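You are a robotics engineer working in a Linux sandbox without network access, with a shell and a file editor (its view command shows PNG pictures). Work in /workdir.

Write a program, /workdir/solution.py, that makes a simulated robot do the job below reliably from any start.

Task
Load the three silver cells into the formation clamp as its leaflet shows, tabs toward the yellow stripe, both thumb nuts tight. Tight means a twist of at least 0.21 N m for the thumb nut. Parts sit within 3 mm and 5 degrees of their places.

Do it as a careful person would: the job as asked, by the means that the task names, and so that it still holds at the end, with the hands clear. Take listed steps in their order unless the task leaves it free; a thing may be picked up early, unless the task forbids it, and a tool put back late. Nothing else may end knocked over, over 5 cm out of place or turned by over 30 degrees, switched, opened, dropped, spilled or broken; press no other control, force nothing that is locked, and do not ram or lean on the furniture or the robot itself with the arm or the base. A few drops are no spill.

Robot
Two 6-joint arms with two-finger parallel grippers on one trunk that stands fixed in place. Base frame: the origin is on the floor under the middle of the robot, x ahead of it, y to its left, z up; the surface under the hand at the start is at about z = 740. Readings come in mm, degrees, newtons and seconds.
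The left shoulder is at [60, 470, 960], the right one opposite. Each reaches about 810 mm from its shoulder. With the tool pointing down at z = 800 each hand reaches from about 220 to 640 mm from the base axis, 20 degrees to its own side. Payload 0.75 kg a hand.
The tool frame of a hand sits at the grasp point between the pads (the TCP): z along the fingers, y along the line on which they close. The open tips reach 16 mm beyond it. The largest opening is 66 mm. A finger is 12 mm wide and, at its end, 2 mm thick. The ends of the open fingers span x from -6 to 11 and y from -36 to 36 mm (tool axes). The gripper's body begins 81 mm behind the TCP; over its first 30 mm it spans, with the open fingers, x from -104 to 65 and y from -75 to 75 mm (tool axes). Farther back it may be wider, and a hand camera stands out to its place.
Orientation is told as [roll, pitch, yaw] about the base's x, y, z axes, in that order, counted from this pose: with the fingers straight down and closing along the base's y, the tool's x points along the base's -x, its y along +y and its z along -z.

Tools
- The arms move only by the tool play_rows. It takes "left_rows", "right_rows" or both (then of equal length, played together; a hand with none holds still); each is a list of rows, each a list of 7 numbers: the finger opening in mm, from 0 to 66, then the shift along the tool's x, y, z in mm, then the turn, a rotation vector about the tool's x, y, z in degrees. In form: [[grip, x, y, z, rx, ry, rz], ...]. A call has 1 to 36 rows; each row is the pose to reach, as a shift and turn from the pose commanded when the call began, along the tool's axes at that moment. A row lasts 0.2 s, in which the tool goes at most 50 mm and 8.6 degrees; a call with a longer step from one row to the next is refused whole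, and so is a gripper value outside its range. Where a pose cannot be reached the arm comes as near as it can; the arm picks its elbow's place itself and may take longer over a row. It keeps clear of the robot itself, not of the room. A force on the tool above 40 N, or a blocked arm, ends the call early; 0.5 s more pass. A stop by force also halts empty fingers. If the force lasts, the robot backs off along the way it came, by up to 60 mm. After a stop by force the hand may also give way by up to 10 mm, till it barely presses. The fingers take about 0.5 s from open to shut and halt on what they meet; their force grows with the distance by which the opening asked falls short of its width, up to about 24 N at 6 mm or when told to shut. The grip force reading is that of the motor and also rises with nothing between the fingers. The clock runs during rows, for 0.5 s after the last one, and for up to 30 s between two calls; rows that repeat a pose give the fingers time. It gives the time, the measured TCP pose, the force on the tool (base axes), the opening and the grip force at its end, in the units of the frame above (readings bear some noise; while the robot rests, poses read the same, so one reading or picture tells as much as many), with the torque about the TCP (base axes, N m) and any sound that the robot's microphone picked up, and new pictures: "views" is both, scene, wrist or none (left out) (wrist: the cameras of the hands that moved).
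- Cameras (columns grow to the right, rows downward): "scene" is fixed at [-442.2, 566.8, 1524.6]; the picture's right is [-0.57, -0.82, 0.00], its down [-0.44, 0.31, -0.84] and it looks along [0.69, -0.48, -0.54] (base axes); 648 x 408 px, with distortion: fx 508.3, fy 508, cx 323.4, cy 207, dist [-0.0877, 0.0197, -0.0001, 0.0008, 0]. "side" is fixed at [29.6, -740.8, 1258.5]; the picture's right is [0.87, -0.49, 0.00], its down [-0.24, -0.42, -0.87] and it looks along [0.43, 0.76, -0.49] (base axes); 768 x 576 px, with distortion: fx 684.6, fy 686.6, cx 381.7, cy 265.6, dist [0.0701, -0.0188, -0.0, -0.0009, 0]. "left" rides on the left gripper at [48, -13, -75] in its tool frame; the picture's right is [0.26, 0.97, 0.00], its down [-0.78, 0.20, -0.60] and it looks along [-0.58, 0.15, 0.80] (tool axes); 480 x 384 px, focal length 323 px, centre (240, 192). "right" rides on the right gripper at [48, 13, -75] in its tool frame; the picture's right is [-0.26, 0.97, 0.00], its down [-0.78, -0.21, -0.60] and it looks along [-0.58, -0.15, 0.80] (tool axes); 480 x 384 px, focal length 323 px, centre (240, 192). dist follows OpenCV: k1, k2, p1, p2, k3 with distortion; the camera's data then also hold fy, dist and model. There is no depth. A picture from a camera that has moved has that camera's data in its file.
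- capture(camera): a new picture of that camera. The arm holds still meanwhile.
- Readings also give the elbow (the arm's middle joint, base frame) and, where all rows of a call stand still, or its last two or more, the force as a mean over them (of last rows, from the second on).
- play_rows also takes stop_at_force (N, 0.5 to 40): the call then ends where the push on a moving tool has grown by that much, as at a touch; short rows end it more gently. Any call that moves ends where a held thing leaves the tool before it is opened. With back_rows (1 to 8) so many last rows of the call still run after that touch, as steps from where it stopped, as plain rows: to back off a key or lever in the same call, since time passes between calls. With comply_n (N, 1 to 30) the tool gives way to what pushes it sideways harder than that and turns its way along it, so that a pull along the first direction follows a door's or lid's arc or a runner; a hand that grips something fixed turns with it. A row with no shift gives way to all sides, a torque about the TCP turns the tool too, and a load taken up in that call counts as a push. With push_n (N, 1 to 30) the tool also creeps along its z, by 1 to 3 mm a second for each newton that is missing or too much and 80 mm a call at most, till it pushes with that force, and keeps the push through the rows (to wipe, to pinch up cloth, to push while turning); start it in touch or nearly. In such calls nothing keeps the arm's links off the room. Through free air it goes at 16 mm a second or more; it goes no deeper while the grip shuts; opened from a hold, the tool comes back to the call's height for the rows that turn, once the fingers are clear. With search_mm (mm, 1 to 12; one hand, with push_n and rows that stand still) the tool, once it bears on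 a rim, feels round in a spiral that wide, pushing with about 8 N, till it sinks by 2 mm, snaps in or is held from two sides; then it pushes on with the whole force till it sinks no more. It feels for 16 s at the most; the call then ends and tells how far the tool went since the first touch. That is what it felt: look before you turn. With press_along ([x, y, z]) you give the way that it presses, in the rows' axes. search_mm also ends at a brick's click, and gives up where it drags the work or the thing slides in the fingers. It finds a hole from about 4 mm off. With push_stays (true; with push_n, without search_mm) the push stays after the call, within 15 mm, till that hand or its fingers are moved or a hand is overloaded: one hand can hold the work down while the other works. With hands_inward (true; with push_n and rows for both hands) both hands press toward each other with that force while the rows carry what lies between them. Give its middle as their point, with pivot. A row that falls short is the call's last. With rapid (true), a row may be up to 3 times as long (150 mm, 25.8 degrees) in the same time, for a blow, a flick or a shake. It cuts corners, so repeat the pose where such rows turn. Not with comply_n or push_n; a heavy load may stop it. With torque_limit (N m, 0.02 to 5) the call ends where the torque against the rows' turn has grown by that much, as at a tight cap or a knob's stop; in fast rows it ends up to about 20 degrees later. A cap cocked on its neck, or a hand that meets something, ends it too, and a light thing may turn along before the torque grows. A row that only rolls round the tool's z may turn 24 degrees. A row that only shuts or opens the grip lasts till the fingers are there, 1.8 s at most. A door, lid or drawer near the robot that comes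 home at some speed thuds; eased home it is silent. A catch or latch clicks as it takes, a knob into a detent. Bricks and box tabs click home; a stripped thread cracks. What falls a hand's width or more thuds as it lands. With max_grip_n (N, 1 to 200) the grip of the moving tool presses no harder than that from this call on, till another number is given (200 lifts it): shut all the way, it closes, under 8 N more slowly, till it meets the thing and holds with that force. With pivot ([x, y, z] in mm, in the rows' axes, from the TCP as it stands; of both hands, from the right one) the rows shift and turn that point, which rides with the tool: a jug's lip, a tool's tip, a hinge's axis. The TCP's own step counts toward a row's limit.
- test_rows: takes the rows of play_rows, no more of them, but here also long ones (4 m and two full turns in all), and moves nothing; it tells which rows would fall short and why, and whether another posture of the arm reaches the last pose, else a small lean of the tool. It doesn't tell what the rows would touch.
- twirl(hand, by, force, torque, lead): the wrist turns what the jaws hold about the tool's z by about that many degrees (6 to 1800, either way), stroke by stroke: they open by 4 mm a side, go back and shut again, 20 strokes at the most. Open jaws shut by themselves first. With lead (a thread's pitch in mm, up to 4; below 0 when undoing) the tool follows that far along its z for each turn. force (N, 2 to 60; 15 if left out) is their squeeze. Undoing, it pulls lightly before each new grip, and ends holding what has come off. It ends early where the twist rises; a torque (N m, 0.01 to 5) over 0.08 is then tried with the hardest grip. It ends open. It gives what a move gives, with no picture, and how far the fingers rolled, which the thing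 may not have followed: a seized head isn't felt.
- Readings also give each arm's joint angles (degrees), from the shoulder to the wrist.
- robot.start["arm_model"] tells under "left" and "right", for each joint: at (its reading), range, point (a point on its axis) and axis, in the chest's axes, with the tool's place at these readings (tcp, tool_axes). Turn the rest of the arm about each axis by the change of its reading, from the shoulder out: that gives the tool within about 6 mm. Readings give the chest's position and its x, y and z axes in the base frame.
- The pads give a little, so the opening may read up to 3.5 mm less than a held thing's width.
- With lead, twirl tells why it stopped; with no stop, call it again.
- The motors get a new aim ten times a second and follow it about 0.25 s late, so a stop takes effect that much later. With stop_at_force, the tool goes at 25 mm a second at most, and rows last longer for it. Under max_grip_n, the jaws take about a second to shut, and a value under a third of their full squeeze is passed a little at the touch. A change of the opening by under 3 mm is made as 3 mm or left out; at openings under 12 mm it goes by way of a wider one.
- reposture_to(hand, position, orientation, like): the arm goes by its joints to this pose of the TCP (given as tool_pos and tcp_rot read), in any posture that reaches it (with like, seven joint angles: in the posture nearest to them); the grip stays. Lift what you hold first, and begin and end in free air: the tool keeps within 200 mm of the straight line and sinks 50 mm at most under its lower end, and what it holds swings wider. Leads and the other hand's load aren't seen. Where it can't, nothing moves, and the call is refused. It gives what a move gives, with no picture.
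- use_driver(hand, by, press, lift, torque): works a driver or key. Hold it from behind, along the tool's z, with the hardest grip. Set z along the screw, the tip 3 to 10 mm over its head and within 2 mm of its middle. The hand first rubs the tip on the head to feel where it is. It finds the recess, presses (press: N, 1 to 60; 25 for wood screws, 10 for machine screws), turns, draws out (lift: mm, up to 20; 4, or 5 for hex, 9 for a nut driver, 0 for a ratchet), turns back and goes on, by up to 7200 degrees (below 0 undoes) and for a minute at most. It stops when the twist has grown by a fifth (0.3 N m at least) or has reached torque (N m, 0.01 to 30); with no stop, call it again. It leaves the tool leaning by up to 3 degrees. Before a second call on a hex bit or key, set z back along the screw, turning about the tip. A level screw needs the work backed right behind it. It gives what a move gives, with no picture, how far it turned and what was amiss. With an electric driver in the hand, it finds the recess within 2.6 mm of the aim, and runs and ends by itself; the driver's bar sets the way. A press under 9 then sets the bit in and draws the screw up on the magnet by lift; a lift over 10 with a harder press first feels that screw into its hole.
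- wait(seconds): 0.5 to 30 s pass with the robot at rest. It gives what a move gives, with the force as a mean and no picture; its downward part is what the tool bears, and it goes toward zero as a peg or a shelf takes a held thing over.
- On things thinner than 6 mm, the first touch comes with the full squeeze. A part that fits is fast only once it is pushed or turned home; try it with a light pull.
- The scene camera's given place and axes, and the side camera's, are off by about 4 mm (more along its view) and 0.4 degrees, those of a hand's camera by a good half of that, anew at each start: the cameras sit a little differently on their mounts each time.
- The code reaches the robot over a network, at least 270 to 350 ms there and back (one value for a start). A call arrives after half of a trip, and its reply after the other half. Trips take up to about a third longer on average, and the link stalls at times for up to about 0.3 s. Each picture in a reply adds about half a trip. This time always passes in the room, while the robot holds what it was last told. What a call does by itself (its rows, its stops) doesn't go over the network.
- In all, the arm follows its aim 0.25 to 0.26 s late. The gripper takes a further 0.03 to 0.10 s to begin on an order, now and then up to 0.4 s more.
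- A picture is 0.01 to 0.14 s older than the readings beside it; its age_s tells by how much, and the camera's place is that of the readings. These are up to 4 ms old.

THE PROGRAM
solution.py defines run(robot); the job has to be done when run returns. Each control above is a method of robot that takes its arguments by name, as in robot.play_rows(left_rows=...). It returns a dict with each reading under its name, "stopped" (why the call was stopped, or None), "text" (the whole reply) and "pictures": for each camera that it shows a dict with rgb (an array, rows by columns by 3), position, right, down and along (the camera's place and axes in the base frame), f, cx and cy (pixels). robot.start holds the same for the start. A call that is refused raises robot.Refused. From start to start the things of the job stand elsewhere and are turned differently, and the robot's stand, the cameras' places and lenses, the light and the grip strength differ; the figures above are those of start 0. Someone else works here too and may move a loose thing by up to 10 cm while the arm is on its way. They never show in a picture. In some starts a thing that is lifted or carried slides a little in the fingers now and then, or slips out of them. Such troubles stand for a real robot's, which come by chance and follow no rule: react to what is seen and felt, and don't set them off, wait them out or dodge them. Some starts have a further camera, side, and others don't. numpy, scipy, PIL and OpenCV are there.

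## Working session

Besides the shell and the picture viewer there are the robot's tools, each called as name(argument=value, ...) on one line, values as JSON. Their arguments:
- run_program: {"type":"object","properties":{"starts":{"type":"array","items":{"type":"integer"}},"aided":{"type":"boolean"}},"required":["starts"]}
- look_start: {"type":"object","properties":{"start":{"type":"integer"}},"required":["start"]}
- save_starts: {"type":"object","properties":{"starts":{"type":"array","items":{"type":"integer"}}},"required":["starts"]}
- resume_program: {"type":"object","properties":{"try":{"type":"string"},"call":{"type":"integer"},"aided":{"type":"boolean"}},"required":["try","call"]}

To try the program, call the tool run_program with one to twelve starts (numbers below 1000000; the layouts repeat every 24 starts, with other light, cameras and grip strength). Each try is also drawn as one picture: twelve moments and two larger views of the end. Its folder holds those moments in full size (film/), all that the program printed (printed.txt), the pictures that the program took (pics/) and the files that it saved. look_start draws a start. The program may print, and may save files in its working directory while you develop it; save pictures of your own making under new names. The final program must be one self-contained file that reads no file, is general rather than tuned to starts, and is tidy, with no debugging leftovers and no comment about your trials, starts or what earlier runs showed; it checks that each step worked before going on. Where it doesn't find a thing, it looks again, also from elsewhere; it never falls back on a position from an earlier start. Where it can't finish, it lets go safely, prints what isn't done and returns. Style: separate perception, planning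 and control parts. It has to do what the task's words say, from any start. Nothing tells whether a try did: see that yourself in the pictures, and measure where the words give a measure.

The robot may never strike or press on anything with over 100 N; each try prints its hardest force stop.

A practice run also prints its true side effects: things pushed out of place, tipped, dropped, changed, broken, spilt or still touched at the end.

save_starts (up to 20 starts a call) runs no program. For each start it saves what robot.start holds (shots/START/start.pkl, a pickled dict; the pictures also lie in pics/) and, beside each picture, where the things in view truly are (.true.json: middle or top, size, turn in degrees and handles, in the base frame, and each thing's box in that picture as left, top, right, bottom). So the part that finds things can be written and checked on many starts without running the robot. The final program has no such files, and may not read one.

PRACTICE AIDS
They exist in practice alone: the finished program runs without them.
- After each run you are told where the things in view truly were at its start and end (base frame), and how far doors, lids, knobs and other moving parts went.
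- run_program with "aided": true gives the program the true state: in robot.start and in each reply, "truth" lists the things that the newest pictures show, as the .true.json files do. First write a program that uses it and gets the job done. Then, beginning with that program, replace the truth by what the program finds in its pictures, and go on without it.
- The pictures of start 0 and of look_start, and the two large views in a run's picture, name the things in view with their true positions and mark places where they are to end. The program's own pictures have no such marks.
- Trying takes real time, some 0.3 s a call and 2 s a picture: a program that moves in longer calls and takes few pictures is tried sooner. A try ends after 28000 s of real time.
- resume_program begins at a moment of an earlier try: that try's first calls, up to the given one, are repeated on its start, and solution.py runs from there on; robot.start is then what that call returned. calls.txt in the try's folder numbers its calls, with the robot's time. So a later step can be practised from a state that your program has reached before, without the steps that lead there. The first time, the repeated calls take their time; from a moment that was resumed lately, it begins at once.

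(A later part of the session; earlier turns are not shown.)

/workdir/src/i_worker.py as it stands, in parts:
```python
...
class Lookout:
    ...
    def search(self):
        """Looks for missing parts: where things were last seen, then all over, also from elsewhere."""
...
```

run_program(starts=[24,25,26,27,28,29,30,31,32,33,34,35])

```text
start 24: the program ran to its end; ended at 3867 s after 1603 calls; force stops 1, the hardest at 40 N; side effects: none; picture: runs/031_start24/film.png
truly, at the start (base frame, mm): cell carrier middle [357.0, 185.0, 754.0], turned -90.0 degrees; bare pouch cell middle [346.0, -205.0, 758.0], turned -90.0 degrees; cell carrier middle [466.0, 249.0, 754.0], turned 103.0 degrees; bare pouch cell middle [454.0, -205.0, 758.0], turned -90.0 degrees; cell carrier middle [573.0, 185.0, 754.0], turned -90.0 degrees; bare pouch cell middle [562.0, -205.0, 758.0], turned -90.0 degrees; pressure plate middle [585.0, -30.0, 752.0], turned -90.0 degrees; die spring middle [275.0, -63.0, 749.0], turned 88.0 degrees; die spring middle [402.0, -417.0, 752.0], turned -169.0 degrees; bridge bar middle [340.0, -30.0, 752.0], turned -90.0 degrees; thumb nut middle [517.0, -357.0, 751.0], turned 28.0 degrees; thumb nut middle [629.0, -287.0, 755.0], turned 179.0 degrees; clamp base middle [471.0, -30.0, 800.0], turned -90.0 degrees; clamp kit board middle [465.0, -30.0, 748.0], turned -90.0 degrees; knurled nut middle [592.0, 450.0, 795.0], turned -90.0 degrees; stop bar middle [643.0, 450.0, 836.0], turned -90.0 degrees
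truly, at the end (base frame, mm): cell carrier middle [474.0, -30.0, 781.0], turned -90.0 degrees; bare pouch cell middle [468.0, -30.0, 797.0], turned -90.0 degrees; cell carrier middle [474.0, -30.0, 793.0], turned -90.0 degrees; bare pouch cell middle [467.0, -30.0, 785.0], turned -90.0 degrees; cell carrier middle [474.0, -29.0, 769.0], turned -90.0 degrees; bare pouch cell middle [468.0, -28.0, 773.0], turned -90.0 degrees; pressure plate middle [474.0, -30.0, 804.0], turned -90.0 degrees; die spring middle [486.0, -98.0, 820.0], turned 96.0 degrees; die spring middle [485.0, 40.0, 820.0], turned 45.0 degrees; bridge bar middle [486.0, -29.0, 837.0], turned -90.0 degrees; thumb nut middle [517.0, -358.0, 751.0], turned 31.0 degrees; thumb nut middle [486.0, 41.0, 848.0], turned 31.0 degrees; work t-shirt middle [489.0, -491.0, 779.0], its own corners (two of the hem, then the upper outer ends) [[442.0, -591.0, 742.0], [460.0, -560.0, 741.0], [532.0, -590.0, 775.0], [510.0, -590.0, 742.0]], the middle of its top edge [511.0, -414.0, 787.0], 13% lying open; knurled nut middle [592.0, 450.0, 795.0], turned -90.0 degrees; keeper plate middle [610.0, 450.0, 784.0], turned -90.0 degrees; stop bar middle [643.0, 450.0, 836.0], turned -90.0 degrees
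the right arm was stopped: stopped in row 6 (right hand): the force on the tool passed its limit at 40 N (the readings are from after the stop); the commanded pose is now the measured one; trying again
the spring is not where it was; trying again
the spring is not down on the stack; trying again
the spring is not down on the stack; trying again
the spring is not down on the stack; trying again
the nut is not where it was; trying again
the nut is not where it was; trying again
the nut is not where it was; trying again
the nut is not where it was; trying again
the nut is not where it was; trying again
the nut is not where it was; trying again
the nut is not where it was; trying again
the nut is not where it was; trying again
the nut is not where it was; trying again
the nut is not where it was; trying again
the nut is not where it was; trying again
the nut is not where it was; trying again
Stopped: the nut could not be put in place. Not done: the nut, tightening the nuts.
cpu 207

start 25: the program ran to its end; ended at 1822 s after 775 calls; force stops 0; side effects: none; picture: runs/031_start25/film.png
truly, at the start (base frame, mm): cell carrier middle [392.0, 146.0, 754.0], turned 117.0 degrees; bare pouch cell middle [396.0, -305.0, 758.0], turned -90.0 degrees; cell carrier middle [515.0, 85.0, 754.0], turned -90.0 degrees; bare pouch cell middle [504.0, -305.0, 758.0], turned -90.0 degrees; cell carrier middle [623.0, 85.0, 754.0], turned -90.0 degrees; bare pouch cell middle [612.0, -305.0, 758.0], turned -90.0 degrees; pressure plate middle [635.0, -130.0, 752.0], turned -90.0 degrees; die spring middle [346.0, -425.0, 760.0], turned -170.0 degrees; die spring middle [449.0, -220.0, 760.0], turned -71.0 degrees; bridge bar middle [371.0, -111.0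, 752.0], turned -124.0 degrees; thumb nut middle [606.0, -389.0, 755.0], turned -4.0 degrees; thumb nut middle [455.0, -443.0, 755.0], turned 4.0 degrees; clamp base middle [521.0, -130.0, 800.0], turned -90.0 degrees; clamp kit board middle [515.0, -130.0, 748.0], turned -90.0 degrees
truly, at the end (base frame, mm): cell carrier middle [524.0, -129.0, 769.0], turned -90.0 degrees; bare pouch cell middle [516.0, -129.0, 785.0], turned -90.0 degrees; cell carrier middle [524.0, -130.0, 781.0], turned -90.0 degrees; bare pouch cell middle [516.0, -129.0, 773.0], turned -90.0 degrees; cell carrier middle [524.0, -130.0, 793.0], turned -90.0 degrees; bare pouch cell middle [517.0, -131.0, 797.0], turned -90.0 degrees; pressure plate middle [524.0, -130.0, 804.0], turned -90.0 degrees; die spring middle [536.0, -59.0, 820.0], turned 16.0 degrees; die spring middle [536.0, -59.0, 845.0], turned -95.0 degrees; bridge bar middle [372.0, -111.0, 752.0], turned -124.0 degrees; thumb nut middle [607.0, -389.0, 755.0], turned -4.0 degrees; thumb nut middle [456.0, -443.0, 755.0], turned 4.0 degrees; work t-shirt middle [535.0, -594.0, 785.0], its own corners (two of the hem, then the upper outer ends) [[492.0, -691.0, 742.0], [510.0, -660.0, 741.0], [574.0, -691.0, 770.0], [560.0, -689.0, 743.0]], the middle of its top edge [560.0, -533.0, 816.0], 12% lying open; knurled nut middle [642.0, 350.0, 795.0], turned -90.0 degrees; keeper plate middle [660.0, 350.0, 784.0], turned -90.0 degrees; clamp base middle [522.0, -129.0, 800.0], turned -90.0 degrees
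the cell does not lie in its pocket; trying again
the fingers did not get down beside the plate; trying again
the spring is not down on the stack; trying again
the spring is not down on the stack; trying again
the spring is not down on the stack; trying again
a move was refused: row 6 steps farther than a row can; nothing moved; trying again
the spring is not down on the stack; trying again
a move was refused: row 5 steps farther than a row can; nothing moved; trying again
a move was refused: row 6 steps farther than a row can; nothing moved; trying again
a move was refused: row 5 steps farther than a row can; nothing moved; trying again
the spring is not where it was; trying again
the spring slipped out of the fingers; trying again
Stopped: no spring was found within reach. Not done: the spring, the spring, the bar, the nut, the nut, tightening the nuts.
cpu 127

start 26: the program ran to its end; ended at 3168 s after 1533 calls; force stops 0; side effects: none; picture: runs/031_start26/film.png
truly, at the start (base frame, mm): cell carrier middle [294.0, 161.0, 754.0], turned -97.0 degrees; bare pouch cell middle [346.0, -305.0, 758.0], turned -90.0 degrees; cell carrier middle [465.0, 85.0, 754.0], turned -90.0 degrees; bare pouch cell middle [454.0, -305.0, 758.0], turned -90.0 degrees; cell carrier middle [573.0, 85.0, 754.0], turned -90.0 degrees; bare pouch cell middle [562.0, -305.0, 758.0], turned -90.0 degrees; pressure plate middle [585.0, -130.0, 752.0], turned -90.0 degrees; die spring middle [283.0, -411.0, 752.0], turned -71.0 degrees; die spring middle [397.0, -503.0, 752.0], turned -127.0 degrees; bridge bar middle [345.0, -150.0, 752.0], turned 81.0 degrees; thumb nut middle [456.0, -408.0, 755.0], turned -152.0 degrees; thumb nut middle [614.0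, -397.0, 755.0], turned -73.0 degrees; clamp base middle [471.0, -130.0, 800.0], turned -90.0 degrees; clamp kit board middle [465.0, -130.0, 748.0], turned -90.0 degrees; work t-shirt middle [484.0, -594.0, 786.0], its own corners (two of the hem, then the upper outer ends) [[442.0, -691.0, 742.0], [460.0, -660.0, 741.0], [523.0, -691.0, 770.0], [510.0, -689.0, 744.0]], the middle of its top edge [506.0, -535.0, 819.0], 12% lying open
truly, at the end (base frame, mm): cell carrier middle [475.0, -125.0, 769.0], turned -92.0 degrees; bare pouch cell middle [467.0, -126.0, 773.0], turned -92.0 degrees; cell carrier middle [476.0, -125.0, 780.0], turned -92.0 degrees; bare pouch cell middle [470.0, -125.0, 784.0], turned -92.0 degrees; cell carrier middle [476.0, -126.0, 792.0], turned -92.0 degrees; bare pouch cell middle [470.0, -126.0, 796.0], turned -92.0 degrees; pressure plate middle [476.0, -126.0, 802.0], turned -92.0 degrees; die spring middle [491.0, -56.0, 819.0], turned -175.0 degrees; die spring middle [486.0, -196.0, 818.0], turned 85.0 degrees; bridge bar middle [488.0, -126.0, 835.0], turned 88.0 degrees; thumb nut middle [485.0, -196.0, 846.0], turned 7.0 degrees; thumb nut middle [490.0, -56.0, 847.0], turned -60.0 degrees; work t-shirt middle [481.0, -588.0, 780.0], its own corners (two of the hem, then the upper outer ends) [[442.0, -691.0, 742.0], [460.0, -660.0, 741.0], [526.0, -688.0, 776.0], [510.0, -688.0, 747.0]], the middle of its top edge [499.0, -512.0, 800.0], 14% lying open; knurled nut middle [592.0, 350.0, 795.0], turned -90.0 degrees; stop bar middle [643.0, 350.0, 836.0], turned -90.0 degrees; keeper plate middle [610.0, 350.0, 784.0], turned -90.0 degrees
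the spring is not down on the stack; trying again
the spring is not down on the stack; trying again
Stopped: the nuts were not felt to stay tight. Not done: tightening the nuts.
cpu 147

start 27: the program ran to its end; ended at 3812 s after 1935 calls; force stops 1, the hardest at 40 N; side effects: none; picture: runs/031_start27/film.png
truly, at the start (base frame, mm): cell carrier middle [357.0, 185.0, 754.0], turned -90.0 degrees; bare pouch cell middle [346.0, -205.0, 758.0], turned -90.0 degrees; cell carrier middle [465.0, 185.0, 754.0], turned -90.0 degrees; bare pouch cell middle [454.0, -205.0, 758.0], turned -90.0 degrees; cell carrier middle [573.0, 185.0, 754.0], turned -90.0 degrees; bare pouch cell middle [562.0, -205.0, 758.0], turned -90.0 degrees; pressure plate middle [585.0, -30.0, 752.0], turned -90.0 degrees; die spring middle [282.0, -219.0, 752.0], turned 85.0 degrees; die spring middle [475.0, -360.0, 752.0], turned 4.0 degrees; bridge bar middle [290.0, -9.0, 750.0], turned -90.0 degrees; thumb nut middle [398.0, -331.0, 755.0], turned -12.0 degrees; thumb nut middle [520.0, -295.0, 755.0], turned 173.0 degrees; clamp base middle [471.0, -30.0, 800.0], turned -90.0 degrees; clamp kit board middle [465.0, -30.0, 748.0], turned -90.0 degrees
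truly, at the end (base frame, mm): cell carrier middle [477.0, -28.0, 780.0], turned -92.0 degrees; bare pouch cell middle [469.0, -27.0, 797.0], turned -92.0 degrees; cell carrier middle [477.0, -28.0, 792.0], turned -92.0 degrees; bare pouch cell middle [471.0, -29.0, 784.0], turned -92.0 degrees; cell carrier middle [476.0, -29.0, 769.0], turned -92.0 degrees; bare pouch cell middle [469.0, -29.0, 773.0], turned -91.0 degrees; pressure plate middle [477.0, -29.0, 803.0], turned -92.0 degrees; die spring middle [487.0, -99.0, 819.0], turned 0.0 degrees; die spring middle [491.0, 40.0, 819.0], turned 128.0 degrees; bridge bar middle [489.0, -30.0, 835.0], turned 88.0 degrees; thumb nut middle [491.0, 41.0, 847.0], turned 121.0 degrees; thumb nut middle [486.0, -99.0, 846.0], turned 65.0 degrees; work t-shirt middle [484.0, -494.0, 786.0], its own corners (two of the hem, then the upper outer ends) [[442.0, -591.0, 742.0], [460.0, -560.0, 741.0], [523.0, -591.0, 770.0], [510.0, -589.0, 744.0]], the middle of its top edge [506.0, -435.0, 819.0], 12% lying open
the left arm was stopped: out of reach; trying again
the cell does not lie in its pocket; trying again
the fingers did not get down beside the plate; trying again
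something slipped out of the right hand; trying again
the right arm was stopped: out of reach; trying again
the right arm was stopped: out of reach; trying again
the right arm was stopped: out of reach; trying again
the right arm was stopped: out of reach; trying again
the right arm was stopped: out of reach; trying again
the fingers did not get down beside the bar; trying again
the nut is not where it was; trying again
Stopped: the nuts were not felt to stay tight. Not done: tightening the nuts.
cpu 164

start 28: the program ran to its end; ended at 3210 s after 1582 calls; force stops 0; side effects: none; picture: runs/031_start28/film.png
truly, at the start (base frame, mm): cell carrier middle [357.0, 135.0, 754.0], turned -90.0 degrees; bare pouch cell middle [346.0, -255.0, 758.0], turned -90.0 degrees; cell carrier middle [465.0, 135.0, 754.0], turned -90.0 degrees; bare pouch cell middle [454.0, -255.0, 758.0], turned -90.0 degrees; cell carrier middle [595.0, 207.0, 754.0], turned 88.0 degrees; bare pouch cell middle [562.0, -255.0, 758.0], turned -90.0 degrees; pressure plate middle [585.0, -80.0, 752.0], turned -90.0 degrees; die spring middle [280.0, -227.0, 752.0], turned 79.0 degrees; die spring middle [634.0, -280.0, 760.0], turned 3.0 degrees; bridge bar middle [382.0, -99.0, 752.0], turned -90.0 degrees; thumb nut middle [545.0, -413.0, 748.0], turned 6.0 degrees; thumb nut middle [543.0, -347.0, 755.0], turned 148.0 degrees; clamp base middle [471.0, -80.0, 800.0], turned -90.0 degrees; clamp kit board middle [465.0, -80.0, 748.0], turned -90.0 degrees
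truly, at the end (base frame, mm): cell carrier middle [474.0, -78.0, 769.0], turned -91.0 degrees; bare pouch cell middle [468.0, -77.0, 784.0], turned -91.0 degrees; cell carrier middle [475.0, -78.0, 792.0], turned -91.0 degrees; bare pouch cell middle [468.0, -77.0, 773.0], turned -91.0 degrees; cell carrier middle [475.0, -78.0, 780.0], turned -91.0 degrees; bare pouch cell middle [469.0, -77.0, 796.0], turned -91.0 degrees; pressure plate middle [475.0, -79.0, 802.0], turned -91.0 degrees; die spring middle [488.0, -9.0, 819.0], turned -4.0 degrees; die spring middle [486.0, -149.0, 818.0], turned -42.0 degrees; bridge bar middle [487.0, -79.0, 835.0], turned 89.0 degrees; thumb nut middle [488.0, -9.0, 847.0], turned 146.0 degrees; thumb nut middle [485.0, -149.0, 846.0], turned -106.0 degrees; work t-shirt middle [484.0, -543.0, 786.0], its own corners (two of the hem, then the upper outer ends) [[442.0, -641.0, 742.0], [460.0, -610.0, 741.0], [523.0, -641.0, 771.0], [510.0, -639.0, 744.0]], the middle of its top edge [507.0, -484.0, 818.0], 12% lying open; knurled nut middle [592.0, 400.0, 795.0], turned -90.0 degrees; stop bar middle [643.0, 400.0, 836.0], turned -90.0 degrees; keeper plate middle [610.0, 400.0, 784.0], turned -90.0 degrees
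the bar is not down on the stack; trying again
the bar is not down on the stack; trying again
Stopped: the nuts were not felt to stay tight. Not done: tightening the nuts.
cpu 143

start 29: the program ran to its end; ended at 1008 s after 434 calls; force stops 0; side effects: clamp spring0 on the floor; picture: runs/031_start29/film.png
truly, at the start (base frame, mm): cell carrier middle [357.0, 185.0, 754.0], turned -90.0 degrees; bare pouch cell middle [346.0, -205.0, 758.0], turned -90.0 degrees; cell carrier middle [465.0, 185.0, 754.0], turned -90.0 degrees; bare pouch cell middle [454.0, -205.0, 758.0], turned -90.0 degrees; cell carrier middle [573.0, 185.0, 754.0], turned -90.0 degrees; bare pouch cell middle [562.0, -205.0, 758.0], turned -90.0 degrees; pressure plate middle [585.0, -30.0, 752.0], turned -90.0 degrees; die spring middle [308.0, -328.0, 760.0], turned 113.0 degrees; die spring middle [585.0, -379.0, 752.0], turned -132.0 degrees; bridge bar middle [305.0, -37.0, 752.0], turned -76.0 degrees; thumb nut middle [442.0, -314.0, 755.0], turned -142.0 degrees; thumb nut middle [641.0, -256.0, 752.0], turned -26.0 degrees; clamp base middle [471.0, -30.0, 800.0], turned -90.0 degrees; clamp kit board middle [465.0, -30.0, 748.0], turned -90.0 degrees; work t-shirt middle [484.0, -494.0, 786.0], its own corners (two of the hem, then the upper outer ends) [[442.0, -591.0, 742.0], [460.0, -560.0, 741.0], [523.0, -591.0, 770.0], [510.0, -589.0, 744.0]], the middle of its top edge [506.0, -435.0, 819.0], 12% lying open
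truly, at the end (base frame, mm): cell carrier middle [473.0, -31.0, 793.0], turned -90.0 degrees; bare pouch cell middle [467.0, -30.0, 797.0], turned -90.0 degrees; cell carrier middle [473.0, -30.0, 781.0], turned -90.0 degrees; bare pouch cell middle [467.0, -30.0, 785.0], turned -90.0 degrees; cell carrier middle [473.0, -31.0, 769.0], turned -90.0 degrees; bare pouch cell middle [467.0, -30.0, 773.0], turned -90.0 degrees; pressure plate middle [472.0, -30.0, 804.0], turned -90.0 degrees; die spring middle [499.0, -805.0, 9.0], turned -172.0 degrees; die spring middle [486.0, 40.0, 820.0], turned -70.0 degrees; bridge bar middle [305.0, -37.0, 752.0], turned -76.0 degrees; thumb nut middle [442.0, -314.0, 755.0], turned -142.0 degrees; thumb nut middle [642.0, -256.0, 751.0], turned -20.0 degrees; work t-shirt middle [501.0, -490.0, 781.0], its own corners (two of the hem, then the upper outer ends) [[442.0, -591.0, 742.0], [460.0, -560.0, 741.0], [525.0, -588.0, 771.0], [507.0, -590.0, 742.0]], the middle of its top edge [553.0, -431.0, 791.0], 13% lying open; stop bar middle [643.0, 450.0, 836.0], turned -90.0 degrees; upper die shoe middle [637.0, 450.0, 813.0], turned -90.0 degrees
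the spring is not where it was; trying again
the spring is not down on the stack; trying again
a move was refused: row 4 steps farther than a row can; nothing moved; trying again
the right arm was stopped: out of reach; trying again
the right arm was stopped: out of reach; backing off
the right arm was stopped: out of reach; backing off
the right arm was stopped: out of reach; backing off
Stopped: the right hand could not be got clear. Not done: the spring, the bar, the nut, the nut, tightening the nuts.
cpu 70

start 30: the program ran to its end; ended at 2068 s after 866 calls; force stops 0; side effects: none; picture: runs/031_start30/film.png
truly, at the start (base frame, mm): cell carrier middle [296.0, 175.0, 754.0], turned -85.0 degrees; bare pouch cell middle [296.0, -255.0, 758.0], turned -90.0 degrees; cell carrier middle [415.0, 135.0, 754.0], turned -90.0 degrees; bare pouch cell middle [404.0, -255.0, 758.0], turned -90.0 degrees; cell carrier middle [553.0, 156.0, 754.0], turned -99.0 degrees; bare pouch cell middle [512.0, -255.0, 758.0], turned -90.0 degrees; pressure plate middle [535.0, -80.0, 752.0], turned -90.0 degrees; die spring middle [348.0, -82.0, 760.0], turned -31.0 degrees; die spring middle [439.0, -348.0, 760.0], turned -10.0 degrees; bridge bar middle [290.0, -80.0, 752.0], turned -90.0 degrees; thumb nut middle [306.0, -386.0, 755.0], turned 95.0 degrees; thumb nut middle [448.0, -394.0, 755.0], turned 34.0 degrees; clamp base middle [421.0, -80.0, 800.0], turned -90.0 degrees; clamp kit board middle [415.0, -80.0, 748.0], turned -90.0 degrees; work t-shirt middle [434.0, -544.0, 786.0], its own corners (two of the hem, then the upper outer ends) [[392.0, -641.0, 742.0], [410.0, -610.0, 741.0], [473.0, -641.0, 770.0], [460.0, -639.0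, 744.0]], the middle of its top edge [456.0, -485.0, 819.0], 12% lying open; knurled nut middle [542.0, 400.0, 795.0], turned -90.0 degrees
truly, at the end (base frame, mm): cell carrier middle [424.0, -79.0, 769.0], turned -90.0 degrees; bare pouch cell middle [418.0, -79.0, 773.0], turned -90.0 degrees; cell carrier middle [424.0, -80.0, 781.0], turned -90.0 degrees; bare pouch cell middle [417.0, -80.0, 785.0], turned -90.0 degrees; cell carrier middle [424.0, -79.0, 793.0], turned -90.0 degrees; bare pouch cell middle [418.0, -78.0, 797.0], turned -90.0 degrees; pressure plate middle [425.0, -79.0, 804.0], turned -90.0 degrees; die spring middle [437.0, -150.0, 820.0], turned -145.0 degrees; die spring middle [437.0, -10.0, 820.0], turned -25.0 degrees; bridge bar middle [436.0, -80.0, 837.0], turned -90.0 degrees; thumb nut middle [436.0, -10.0, 848.0], turned 43.0 degrees; thumb nut middle [637.0, -70.0, 755.0], turned 93.0 degrees; work t-shirt middle [434.0, -542.0, 785.0], its own corners (two of the hem, then the upper outer ends) [[392.0, -641.0, 742.0], [410.0, -610.0, 741.0], [473.0, -641.0, 771.0], [460.0, -639.0, 744.0]], the middle of its top edge [456.0, -476.0, 810.0], 13% lying open; clamp base middle [422.0, -80.0, 800.0], turned -90.0 degrees; clamp kit board middle [416.0, -80.0, 748.0], turned -90.0 degrees
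a nut is not on its post; trying again
the nut is not where it was; trying again
Stopped: no nut was found within reach. Not done: the nut, tightening the nuts.
cpu 121

start 31: the program ran to its end; ended at 2557 s after 1162 calls; force stops 0; side effects: none; picture: runs/031_start31/film.png
truly, at the start (base frame, mm): cell carrier middle [328.0, 179.0, 754.0], turned -55.0 degrees; bare pouch cell middle [346.0, -255.0, 758.0], turned -90.0 degrees; cell carrier middle [465.0, 135.0, 754.0], turned -90.0 degrees; bare pouch cell middle [454.0, -255.0, 758.0], turned -90.0 degrees; cell carrier middle [581.0, 139.0, 754.0], turned 92.0 degrees; bare pouch cell middle [562.0, -255.0, 758.0], turned -90.0 degrees; pressure plate middle [585.0, -80.0, 752.0], turned -90.0 degrees; die spring middle [331.0, -389.0, 760.0], turned -62.0 degrees; die spring middle [472.0, -414.0, 752.0], turned -26.0 degrees; bridge bar middle [340.0, -80.0, 752.0], turned -90.0 degrees; thumb nut middle [625.0, -471.0, 747.0], turned -127.0 degrees; thumb nut middle [386.0, -133.0, 755.0], turned 45.0 degrees; clamp base middle [471.0, -80.0, 800.0], turned -90.0 degrees; clamp kit board middle [465.0, -80.0, 748.0], turned -90.0 degrees; work t-shirt middle [484.0, -543.0, 786.0], its own corners (two of the hem, then the upper outer ends) [[442.0, -640.0, 742.0], [460.0, -610.0, 741.0], [524.0, -641.0, 770.0], [510.0, -639.0, 744.0]], the middle of its top edge [506.0, -485.0, 819.0], 12% lying open; knurled nut middle [592.0, 400.0, 795.0], turned -90.0 degrees
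truly, at the end (base frame, mm): cell carrier middle [474.0, -78.0, 769.0], turned -89.0 degrees; bare pouch cell middle [468.0, -77.0, 796.0], turned -89.0 degrees; cell carrier middle [474.0, -76.0, 780.0], turned -89.0 degrees; bare pouch cell middle [467.0, -78.0, 773.0], turned -89.0 degrees; cell carrier middle [474.0, -77.0, 792.0], turned -89.0 degrees; bare pouch cell middle [468.0, -76.0, 784.0], turned -89.0 degrees; pressure plate middle [474.0, -77.0, 803.0], turned -89.0 degrees; die spring middle [486.0, -7.0, 819.0], turned 63.0 degrees; die spring middle [487.0, -147.0, 819.0], turned 140.0 degrees; bridge bar middle [486.0, -76.0, 835.0], turned 91.0 degrees; thumb nut middle [485.0, -7.0, 847.0], turned 28.0 degrees; thumb nut middle [486.0, -147.0, 846.0], turned -66.0 degrees; work t-shirt middle [484.0, -542.0, 784.0], its own corners (two of the hem, then the upper outer ends) [[442.0, -640.0, 742.0], [460.0, -610.0, 741.0], [524.0, -640.0, 771.0], [510.0, -639.0, 744.0]], the middle of its top edge [504.0, -473.0, 806.0], 13% lying open; knurled nut middle [592.0, 400.0, 795.0], turned -90.0 degrees; stop bar middle [643.0, 400.0, 836.0], turned -90.0 degrees; keeper plate middle [609.0, 400.0, 784.0], turned -90.0 degrees
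the plate is not where it was; trying again
something slipped out of the right hand; trying again
the spring is not down on the stack; trying again
the spring is not down on the stack; trying again
the spring is not down on the stack; trying again
something slipped out of the right hand; trying again
Done: the three cells are loaded and both thumb nuts are tight.
cpu 120

start 32: the program ran to its end; ended at 3206 s after 1428 calls; force stops 0; side effects: shirt is still touched; picture: runs/031_start32/film.png
truly, at the start (base frame, mm): cell carrier middle [357.0, 185.0, 754.0], turned -90.0 degrees; bare pouch cell middle [346.0, -205.0, 758.0], turned -90.0 degrees; cell carrier middle [465.0, 185.0, 754.0], turned -90.0 degrees; bare pouch cell middle [454.0, -205.0, 758.0], turned -90.0 degrees; cell carrier middle [624.0, 190.0, 754.0], turned 89.0 degrees; bare pouch cell middle [562.0, -205.0, 758.0], turned -90.0 degrees; pressure plate middle [585.0, -30.0, 752.0], turned -90.0 degrees; die spring middle [280.0, -34.0, 752.0], turned -63.0 degrees; die spring middle [655.0, -243.0, 749.0], turned -89.0 degrees; bridge bar middle [340.0, -30.0, 752.0], turned -90.0 degrees; thumb nut middle [644.0, -323.0, 750.0], turned 161.0 degrees; thumb nut middle [582.0, -338.0, 755.0], turned -155.0 degrees; clamp base middle [471.0, -30.0, 800.0], turned -90.0 degrees; clamp kit board middle [465.0, -30.0, 748.0], turned -90.0 degrees; knurled nut middle [592.0, 450.0, 795.0], turned -90.0 degrees; keeper plate middle [610.0, 450.0, 784.0], turned -90.0 degrees
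truly, at the end (base frame, mm): cell carrier middle [475.0, -29.0, 781.0], turned -90.0 degrees; bare pouch cell middle [468.0, -30.0, 797.0], turned -90.0 degrees; cell carrier middle [475.0, -29.0, 769.0], turned -90.0 degrees; bare pouch cell middle [468.0, -29.0, 785.0], turned -90.0 degrees; cell carrier middle [475.0, -29.0, 793.0], turned -90.0 degrees; bare pouch cell middle [469.0, -29.0, 773.0], turned -90.0 degrees; pressure plate middle [475.0, -29.0, 804.0], turned -89.0 degrees; die spring middle [486.0, 41.0, 820.0], turned -53.0 degrees; die spring middle [487.0, -99.0, 820.0], turned 176.0 degrees; bridge bar middle [486.0, -29.0, 837.0], turned 90.0 degrees; thumb nut middle [646.0, -323.0, 750.0], turned 159.0 degrees; thumb nut middle [486.0, 41.0, 848.0], turned 120.0 degrees; work t-shirt middle [467.0, -495.0, 779.0], its own corners (two of the hem, then the upper outer ends) [[442.0, -591.0, 742.0], [460.0, -560.0, 741.0], [530.0, -586.0, 776.0], [512.0, -585.0, 745.0]], the middle of its top edge [471.0, -440.0, 815.0], 13% lying open; clamp kit board middle [466.0, -30.0, 748.0], turned -90.0 degrees; clamp base middle [473.0, -29.0, 800.0], turned -90.0 degrees; knurled nut middle [592.0, 450.0, 795.0], turned -90.0 degrees
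the fingers did not get down beside the carrier; trying again
the fingers did not get down beside the carrier; trying again
the right arm was stopped: out of reach; trying again
something slipped out of the left hand; trying again
the right arm was stopped: out of reach; trying again
the fingers did not get down beside the plate; trying again
the fingers did not get down beside the plate; trying again
the fingers did not get down beside the spring; trying again
the spring is not down on the stack; trying again
the spring is not down on the stack; trying again
the spring is not down on the stack; trying again
the bar did not go onto the posts; trying again
the bar did not go onto the posts; trying again
the nut is not where it was; trying again
the fingers did not get down beside the nut; trying again
a move was refused: row 1 steps farther than a row can; nothing moved; backing off
a move was refused: row 1 steps farther than a row can; nothing moved; backing off
a move was refused: row 1 steps farther than a row can; nothing moved; backing off
Stopped: the right hand could not be got clear. Not done: the nut, tightening the nuts.
a move was refused: row 1 steps farther than a row can; nothing moved
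cpu 180

start 33: the program ran to its end; ended at 1607 s after 693 calls; force stops 0; side effects: none; picture: runs/031_start33/film.png
truly, at the start (base frame, mm): cell carrier middle [404.0, 157.0, 754.0], turned -92.0 degrees; bare pouch cell middle [396.0, -305.0, 758.0], turned -90.0 degrees; cell carrier middle [515.0, 85.0, 754.0], turned -90.0 degrees; bare pouch cell middle [504.0, -305.0, 758.0], turned -90.0 degrees; cell carrier middle [623.0, 85.0, 754.0], turned -90.0 degrees; bare pouch cell middle [612.0, -305.0, 758.0], turned -90.0 degrees; pressure plate middle [635.0, -130.0, 752.0], turned -90.0 degrees; die spring middle [326.0, -381.0, 749.0], turned -89.0 degrees; die spring middle [430.0, -383.0, 760.0], turned 173.0 degrees; bridge bar middle [410.0, -155.0, 752.0], turned 88.0 degrees; thumb nut middle [534.0, -442.0, 755.0], turned -151.0 degrees; thumb nut middle [679.0, -340.0, 755.0], turned -91.0 degrees; clamp base middle [521.0, -130.0, 800.0], turned -90.0 degrees; clamp kit board middle [515.0, -130.0, 748.0], turned -90.0 degrees; work t-shirt middle [534.0, -594.0, 786.0], its own corners (two of the hem, then the upper outer ends) [[492.0, -691.0, 742.0], [510.0, -660.0, 741.0], [573.0, -691.0, 770.0], [560.0, -689.0, 744.0]], the middle of its top edge [556.0, -535.0, 819.0], 12% lying open; knurled nut middle [642.0, 350.0, 795.0], turned -90.0 degrees
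truly, at the end (base frame, mm): cell carrier middle [524.0, -130.0, 769.0], turned -91.0 degrees; bare pouch cell middle [518.0, -130.0, 785.0], turned -90.0 degrees; cell carrier middle [525.0, -130.0, 781.0], turned -90.0 degrees; bare pouch cell middle [518.0, -130.0, 773.0], turned -90.0 degrees; cell carrier middle [525.0, -130.0, 793.0], turned -90.0 degrees; bare pouch cell middle [518.0, -131.0, 797.0], turned -90.0 degrees; pressure plate middle [524.0, -130.0, 804.0], turned -90.0 degrees; die spring middle [537.0, -60.0, 845.0], turned -16.0 degrees; die spring middle [537.0, -60.0, 820.0], turned 123.0 degrees; bridge bar middle [411.0, -155.0, 752.0], turned 88.0 degrees; thumb nut middle [535.0, -442.0, 755.0], turned -152.0 degrees; thumb nut middle [680.0, -340.0, 755.0], turned -91.0 degrees; work t-shirt middle [538.0, -596.0, 785.0], its own corners (two of the hem, then the upper outer ends) [[492.0, -691.0, 742.0], [510.0, -660.0, 741.0], [574.0, -692.0, 770.0], [560.0, -690.0, 742.0]], the middle of its top edge [565.0, -537.0, 815.0], 12% lying open; knurled nut middle [642.0, 350.0, 795.0], turned -90.0 degrees; keeper plate middle [660.0, 350.0, 784.0], turned -90.0 degrees; stop bar middle [693.0, 350.0, 836.0], turned -90.0 degrees
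the cell does not lie in its pocket; trying again
the spring is not down on the stack; trying again
the spring is not down on the stack; trying again
the spring is not down on the stack; trying again
a move was refused: row 5 steps farther than a row can; nothing moved; trying again
the spring is not down on the stack; trying again
the spring is not down on the stack; trying again
the spring is not down on the stack; trying again
a move was refused: row 5 steps farther than a row can; nothing moved; trying again
the spring is not where it was; trying again
the spring is not down on the stack; trying again
the spring is not where it was; trying again
the spring is not where it was; trying again
Stopped: the spring could not be put in place. Not done: the spring, the spring, the bar, the nut, the nut, tightening the nuts.
cpu 101

start 34: the program ran to its end; ended at 1914 s after 873 calls; force stops 0; side effects: none; picture: runs/031_start34/film.png
truly, at the start (base frame, mm): cell carrier middle [357.0, 185.0, 754.0], turned -90.0 degrees; bare pouch cell middle [346.0, -205.0, 758.0], turned -90.0 degrees; cell carrier middle [465.0, 185.0, 754.0], turned -90.0 degrees; bare pouch cell middle [454.0, -205.0, 758.0], turned -90.0 degrees; cell carrier middle [573.0, 185.0, 754.0], turned -90.0 degrees; bare pouch cell middle [562.0, -205.0, 758.0], turned -90.0 degrees; pressure plate middle [585.0, -30.0, 752.0], turned -90.0 degrees; die spring middle [281.0, -260.0, 752.0], turned -175.0 degrees; die spring middle [351.0, -332.0, 760.0], turned -66.0 degrees; bridge bar middle [327.0, -37.0, 752.0], turned 126.0 degrees; thumb nut middle [419.0, -356.0, 752.0], turned 178.0 degrees; thumb nut middle [534.0, -321.0, 755.0], turned 86.0 degrees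; clamp base middle [471.0, -30.0, 800.0], turned -90.0 degrees; clamp kit board middle [465.0, -30.0, 748.0], turned -90.0 degrees
truly, at the end (base frame, mm): cell carrier middle [475.0, -30.0, 793.0], turned -90.0 degrees; bare pouch cell middle [468.0, -31.0, 797.0], turned -90.0 degrees; cell carrier middle [475.0, -30.0, 781.0], turned -90.0 degrees; bare pouch cell middle [468.0, -30.0, 785.0], turned -90.0 degrees; cell carrier middle [474.0, -30.0, 769.0], turned -90.0 degrees; bare pouch cell middle [467.0, -30.0, 773.0], turned -90.0 degrees; pressure plate middle [474.0, -30.0, 804.0], turned -90.0 degrees; die spring middle [486.0, -100.0, 820.0], turned 91.0 degrees; die spring middle [485.0, 41.0, 820.0], turned -93.0 degrees; bridge bar middle [487.0, -30.0, 837.0], turned 90.0 degrees; thumb nut middle [426.0, -360.0, 748.0], turned 169.0 degrees; thumb nut middle [486.0, 40.0, 848.0], turned 103.0 degrees; work t-shirt middle [484.0, -487.0, 780.0], its own corners (two of the hem, then the upper outer ends) [[442.0, -590.0, 742.0], [460.0, -560.0, 741.0], [525.0, -586.0, 776.0], [509.0, -589.0, 746.0]], the middle of its top edge [506.0, -411.0, 791.0], 13% lying open; knurled nut middle [592.0, 450.0, 795.0], turned -90.0 degrees; stop bar middle [643.0, 450.0, 836.0], turned -90.0 degrees; keeper plate middle [609.0, 450.0, 784.0], turned -90.0 degrees
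something slipped out of the left hand; trying again
the cell does not lie in its pocket; trying again
the left arm was stopped: out of reach; trying again
the spring is not down on the stack; trying again
the spring is not down on the stack; trying again
the spring is not down on the stack; trying again
the spring is not down on the stack; trying again
the spring is not down on the stack; trying again
something slipped out of the right hand; trying again
Stopped: no nut was found within reach. Not done: the nut, tightening the nuts.
cpu 104

start 35: the program ran to its end; ended at 3413 s after 1647 calls; force stops 0; side effects: clamp cell0 on the floor; picture: runs/031_start35/film.png
truly, at the start (base frame, mm): cell carrier middle [357.0, 185.0, 754.0], turned -90.0 degrees; bare pouch cell middle [346.0, -205.0, 758.0], turned -90.0 degrees; cell carrier middle [465.0, 185.0, 754.0], turned -90.0 degrees; bare pouch cell middle [454.0, -205.0, 758.0], turned -90.0 degrees; cell carrier middle [573.0, 185.0, 754.0], turned -90.0 degrees; bare pouch cell middle [562.0, -205.0, 758.0], turned -90.0 degrees; pressure plate middle [585.0, -30.0, 752.0], turned -90.0 degrees; die spring middle [335.0, -339.0, 760.0], turned -123.0 degrees; die spring middle [398.0, -117.0, 760.0], turned 74.0 degrees; bridge bar middle [340.0, -30.0, 752.0], turned -90.0 degrees; thumb nut middle [469.0, -335.0, 755.0], turned 178.0 degrees; thumb nut middle [594.0, -342.0, 755.0], turned -25.0 degrees; clamp base middle [471.0, -30.0, 800.0], turned -90.0 degrees; clamp kit board middle [465.0, -30.0, 748.0], turned -90.0 degrees; knurled nut middle [592.0, 450.0, 795.0], turned -90.0 degrees; stop bar middle [643.0, 450.0, 836.0], turned -90.0 degrees
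truly, at the end (base frame, mm): cell carrier middle [474.0, -27.0, 781.0], turned -91.0 degrees; bare pouch cell middle [589.0, -201.0, 2.0], turned -15.0 degrees; cell carrier middle [498.0, -28.0, 792.0], turned -90.0 degrees; bare pouch cell middle [467.0, -28.0, 785.0], turned -91.0 degrees; cell carrier middle [474.0, -28.0, 769.0], turned -90.0 degrees; bare pouch cell middle [468.0, -28.0, 773.0], turned -91.0 degrees; pressure plate middle [474.0, -27.0, 802.0], turned -91.0 degrees; die spring middle [485.0, -98.0, 817.0], turned 149.0 degrees; die spring middle [486.0, 42.0, 819.0], turned 120.0 degrees; bridge bar middle [486.0, -28.0, 835.0], turned -90.0 degrees; thumb nut middle [486.0, 42.0, 847.0], turned 123.0 degrees; thumb nut middle [485.0, -98.0, 845.0], turned -97.0 degrees; work t-shirt middle [484.0, -494.0, 786.0], its own corners (two of the hem, then the upper outer ends) [[442.0, -591.0, 742.0], [460.0, -560.0, 741.0], [523.0, -591.0, 770.0], [510.0, -589.0, 744.0]], the middle of its top edge [506.0, -435.0, 819.0], 12% lying open; knurled nut middle [592.0, 450.0, 795.0], turned -90.0 degrees; keeper plate middle [610.0, 450.0, 784.0], turned -90.0 degrees; stop bar middle [643.0, 450.0, 836.0], turned -90.0 degrees
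something slipped out of the left hand; trying again
the fingers closed to 41 mm on the carrier; trying again
the fingers closed to 0 mm on the carrier; trying again
the fingers closed to 0 mm on the carrier; trying again
the fingers closed to 0 mm on the carrier; trying again
the fingers closed to 0 mm on the carrier; trying again
the carrier is not down on the stack; trying again
the carrier is not down on the stack; trying again
the carrier is not down on the stack; trying again
the right arm was stopped: out of reach; trying again
the spring is not down on the stack; trying again
a move was refused: row 5 steps farther than a row can; nothing moved; trying again
Stopped: the nuts were not felt to stay tight. Not done: tightening the nuts.
cpu 144
```

```bash
cd /workdir && grep -E "screw|idle_twist|=== wind|stroke_for" runs/031_start28/log.txt | sed 's/(1 calls)//; s/open 2[0-9.]*//' | cut -c1-110 | tail -n +36 | head -75
```

```text
[765/214 t1644] screw (240, 38)[] -> 240 False tips [0.8, 1.1, 5.0] tw=0.14  (2 calls)
[773/215 t1664] screw (240, 38)[] -> 240 False tips [0.3, 0.5, 6.5] tw=0.14  (2 calls)
[781/216 t1686] screw (240, 38)[] -> 240 False tips [-0.1, 0.5, 4.8] tw=0.10  (2 calls)
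[792/217 t1711] screw (240, 38)[] -> 240 False tips [-1.3, 1.9, 5.7] tw=0.14  (2 calls)
[802/218 t1736] screw (240, 38)[] -> 240 False tips [-0.8, 1.5, 5.9] tw=0.10  (2 calls)
[810/219 t1763] screw (240, 38)[0.13] -> 240 False tips [-0.6, 0.7, 5.5] tw=0.14  (2 calls)
[820/220 t1793] screw (240, 38)[0.13] -> 240 False tips [0.2, -0.3, 5.2] tw=0.18  (2 calls)
[827/221 t1820] screw (240, 38)[0.13] -> 240 False tips [-0.5, 0.1, 5.4] tw=0.19  (2 calls)
[837/222 t1849] screw (240, 38)[0.13] -> 240 False tips [-0.2, -0.0, 5.7] tw=0.17  (2 calls)
[847/223 t1879] screw (240, 38)[0.13] -> 197 True tips [-1.0, -0.3, 6.8] tw=-0.18  
[853/224 t1893] screw (15, 10)[] -> 14 False tips [-0.3, -0.6, 6.7] tw=0.30  
[859/225 t1903] screw (15, 10)[] -> 14 False tips [-0.5, -0.4, 5.9] tw=0.23  
[865/226 t1912] screw (30, 38)[0.13] -> 2 True tips [-0.9, -0.8, 6.0] tw=-0.21  
[871/227 t1923] screw (15, 10)[] -> 14 False tips [-0.4, -0.7, 5.8] tw=0.33  
[877/228 t1934] screw (15, 10)[] -> 15 False tips [-1.2, -0.5, 5.9] tw=0.16  
[884/229 t1945] screw (30, 38)[0.13] -> 1 True tips [1.5, -0.1, 7.8] tw=-0.17  
[889/230 t1954] screw (15, 10)[] -> 14 False tips [1.8, -0.3, 7.8] tw=0.36  
[895/231 t1965] screw (15, 10)[] -> 14 False tips [-1.7, -0.6, 6.5] tw=0.20  
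[901/232 t1974] screw (30, 38)[0.13] -> 2 True tips [-0.9, -0.4, 4.2] tw=-0.14  
[907/233 t1985] screw (15, 10)[] -> 14 False tips [0.2, -0.7, 5.8] tw=0.32  
[916/234 t2000] screw (15, 10)[] -> 14 False tips [2.6, -0.6, 8.2] tw=0.31  
[924/235 t2014] screw (15, 10)[] -> 14 False tips [0.7, -0.4, 6.6] tw=0.36  
[930/236 t2025] screw (15, 10)[] -> 14 False tips [-1.0, -0.4, 5.2] tw=0.17  
[936/237 t2034] screw (30, 38)[0.13] -> 2 True tips [-1.8, -0.7, 4.1] tw=-0.20  
[941/238 t2043] screw (15, 10)[] -> 14 False tips [-1.8, -0.6, 3.9] tw=0.33  
[949/239 t2057] screw (15, 10)[] -> 14 False tips [0.7, -0.5, 7.3] tw=0.37  
[956/240 t2070] screw (15, 10)[] -> 14 False tips [-1.5, -0.2, 6.5] tw=0.27  
[962/241 t2079] screw (30, 38)[0.13] -> 2 True tips [-0.0, -0.6, 4.3] tw=-0.11  
[969/242 t2092] screw (15, 10)[] -> 14 False tips [1.2, -0.7, 4.8] tw=0.31  
[976/243 t2104] screw (15, 10)[] -> 14 False tips [-1.8, -0.6, 4.9] tw=0.25  
[984/244 t2117] screw (30, 38)[0.13] -> 17 True tips [2.2, -0.8, 8.1] tw=-0.22  
[989/245 t2127] screw (15, 10)[] -> 14 False tips [-0.9, -0.9, 6.7] tw=0.24  
[993/245 t2134] === wind False
[993/245 t2134] stroke_for ('right', '(1.2 70.0 115.7 y75.0 t160.0)', 60)
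[998/245 t2145] idle_twist 0.097 (4 calls)
[1004/247 t2156] screw (15, 10)[] -> 15 False tips [-0.2, 0.1, 4.2] tw=0.12  
[1009/248 t2166] screw (30, 38)[0.13] -> 30 False tips [0.9, 0.6, 4.6] tw=0.12  
[1016/249 t2181] screw (60, 38)[0.13] -> 60 False tips [0.6, 0.2, 5.4] tw=0.11  
[1022/250 t2194] screw (60, 38)[0.13] -> 60 False tips [0.4, 0.2, 5.8] tw=0.15  
[1029/251 t2209] screw (60, 38)[0.13] -> 60 False tips [0.7, 0.8, 5.9] tw=0.09  
[1036/252 t2225] screw (60, 38)[0.13] -> 60 False tips [0.9, 0.7, 5.5] tw=0.18  
[1042/253 t2238] screw (60, 38)[0.13] -> 60 False tips [1.4, 0.9, 7.6] tw=0.23  
[1050/254 t2255] screw (60, 38)[0.13] -> 60 False tips [1.0, 0.8, 6.2] tw=0.15  
[1057/255 t2268] screw (60, 38)[0.13] -> 34 True tips [1.3, 1.6, 6.4] tw=-0.15  
[1062/256 t2278] screw (15, 10)[] -> 14 False tips [1.0, 2.6, 4.1] tw=0.48  
[1070/257 t2292] screw (15, 10)[] -> 15 False tips [1.1, 2.4, 7.9] tw=0.43  
[1074/257 t2300] === wind True
[1074/257 t2300] stroke_for ('right', '(-4.1 -71.8 111.6 y0.0 t180.0)', 240)
[1079/257 t2311] idle_twist 0.120 (4 calls)
[1085/259 t2322] screw (15, 10)[] -> 15 False tips [0.8, -0.2, 4.8] tw=0.30  
[1092/260 t2335] screw (15, 10)[] -> 14 False tips [-0.7, -0.1, 6.0] tw=0.27  
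[1099/261 t2345] screw (30, 38)[0.13] -> 1 True tips [-1.1, -0.5, 7.2] tw=-0.28  
[1105/262 t2357] screw (15, 10)[] -> 14 False tips [1.5, 0.1, 6.2] tw=0.32  
[1112/263 t2369] screw (15, 10)[] -> 15 False tips [-0.5, -0.4, 4.7] tw=0.21  
[1118/264 t2378] screw (30, 38)[0.13] -> 2 True tips [-0.5, -0.6, 4.1] tw=-0.27  
[1123/265 t2388] screw (15, 10)[] -> 14 False tips [-0.7, -0.6, 3.9] tw=0.24  
[1132/266 t2402] screw (30, 38)[0.13] -> 2 True tips [-0.3, -0.2, 5.0] tw=-0.26  
[1137/267 t2411] screw (15, 10)[] -> 14 False tips [0.3, -0.1, 4.5] tw=0.24  
[1144/268 t2423] screw (30, 38)[0.13] -> 18 True tips [-2.1, -0.1, 4.6] tw=-0.27  
[1151/269 t2436] screw (15, 10)[] -> 14 False tips [-0.5, -0.3, 6.1] tw=0.34  
[1157/270 t2447] screw (15, 10)[] -> 14 False tips [0.8, -0.3, 5.9] tw=0.29  
[1163/271 t2458] screw (15, 10)[] -> 14 False tips [-0.4, -0.3, 5.6] tw=0.27  
[1170/272 t2469] screw (30, 38)[0.13] -> 18 True tips [-1.6, -0.3, 7.3] tw=-0.26  
[1177/273 t2482] screw (15, 10)[] -> 14 False tips [-1.5, -0.2, 6.2] tw=0.32  
[1183/274 t2493] screw (15, 10)[] -> 14 False tips [-2.3, -0.2, 5.8] tw=0.31  
[1190/275 t2505] screw (15, 10)[] -> 15 False tips [-2.2, -0.4, 5.8] tw=0.29  
[1197/276 t2518] screw (15, 10)[] -> 14 False tips [-2.5, -0.6, 6.2] tw=0.33  
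[1204/277 t2530] screw (15, 10)[] -> 14 False tips [-2.9, -0.4, 6.7] tw=0.31  
[1211/278 t2543] screw (15, 10)[] -> 14 False tips [-2.9, -0.7, 7.3] tw=0.45  
[1218/279 t2555] screw (15, 10)[] -> 15 False tips [-0.4, -0.4, 8.3] tw=0.28  
[1221/279 t2560] === wind False
[1221/279 t2560] stroke_for ('right', '(1.4 68.7 113.5 y75.0 t160.0)', 60)
[1226/279 t2572] idle_twist 0.130 (4 calls)
[1234/281 t2586] screw (15, 10)[] -> 15 False tips [-0.1, 0.5, 6.6] tw=0.37  
[1240/282 t2596] screw (15, 10)[] -> 14 False tips [0.5, 1.8, 8.3] tw=0.35  
```

```bash
cd /workdir && ls runs/031_start28 | grep -v -E "jpg|bin"; for s in 24 25 26 27 28 29 30 31 32 33 34 35; do d=runs/031_start$s; echo -n "$s: "; stat -c '%y' $d/ov_001.jpg $d/calls.pkl | cut -c12-19 | tr '\n' ' '; grep -E "set_grip \(0, 200\)" $d/log.txt | sed 's/.*f=\([0-9.]*\).*/\1/' | tail -1 | tr '\n' ' '; python3 - $d <<'E'
import sys,re,numpy as np
idle=0; out=[]; cur=[]; lean=None
for l in open(sys.argv[1]+'/log.txt'):
    if 'stroke_for' in l:
        m=re.search(r't(\d+\.\d)\)',l); lean=180-float(m[1]) if m else -1
    if 'idle_twist' in l: idle=float(l.split('idle_twist')[1].split()[0]); cur=[]
    if 'screw (15, 10)' in l: cur.append(float(re.search(r'tw=(\S+)',l)[1])-idle)
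    if '=== wind' in l and len(cur)>1: out.append('L%d i%.2f n%d m%.2f x%.2f'%(lean,idle,len(cur),np.median(cur[1:]),max(cur)))
print(' | '.join(out[:5]))
E
done
```

```text
calls.pkl
calls.txt
film
film.png
fine.txt
log.txt
pics
printed.txt
solution.py
24: 13:12:45 15:46:30 33.0 
25: 13:12:12 14:21:43 21.0 
26: 13:11:52 15:50:29 32.6 L0 i0.13 n7 m0.18 x0.25 | L14 i0.11 n4 m0.26 x0.32 | L0 i0.15 n16 m0.15 x0.23 | L14 i0.11 n2 m0.27 x0.27 | L0 i0.14 n16 m0.16 x0.22
27: 13:12:10 16:30:42 32.7 L6 i0.13 n3 m0.47 x0.48 | L16 i0.14 n16 m0.17 x0.25 | L0 i0.14 n16 m0.17 x0.24 | L16 i0.09 n11 m0.20 x0.29 | L0 i0.14 n16 m0.17 x0.26
28: 13:11:52 15:53:35 33.1 L0 i0.13 n16 m0.18 x0.24 | L20 i0.10 n3 m0.36 x0.38 | L0 i0.12 n16 m0.17 x0.33 | L20 i0.13 n4 m0.23 x0.25 | L0 i0.11 n16 m0.18 x0.23
29: 13:12:46 13:54:43 33.4 
30: 13:11:53 14:40:28 30.6 
31: 13:11:51 15:27:32 32.9 L0 i0.12 n3 m0.36 x0.41 | L22 i0.13 n4 m0.25 x0.27 | L0 i0.12 n2 m0.47 x0.47 | L20 i0.09 n2 m0.26 x0.26
32: 13:12:12 15:14:29 33.0 
33: 13:12:46 14:12:10 21.6 
34: 13:12:11 14:36:30 32.0 
35: 13:12:44 15:45:40 28.8 L0 i0.12 n12 m0.14 x0.29 | L14 i0.11 n3 m0.25 x0.25 | L0 i0.11 n2 m0.43 x0.43 | L14 i0.12 n12 m0.22 x0.27 | L0 i0.14 n2 m0.41 x0.42
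```

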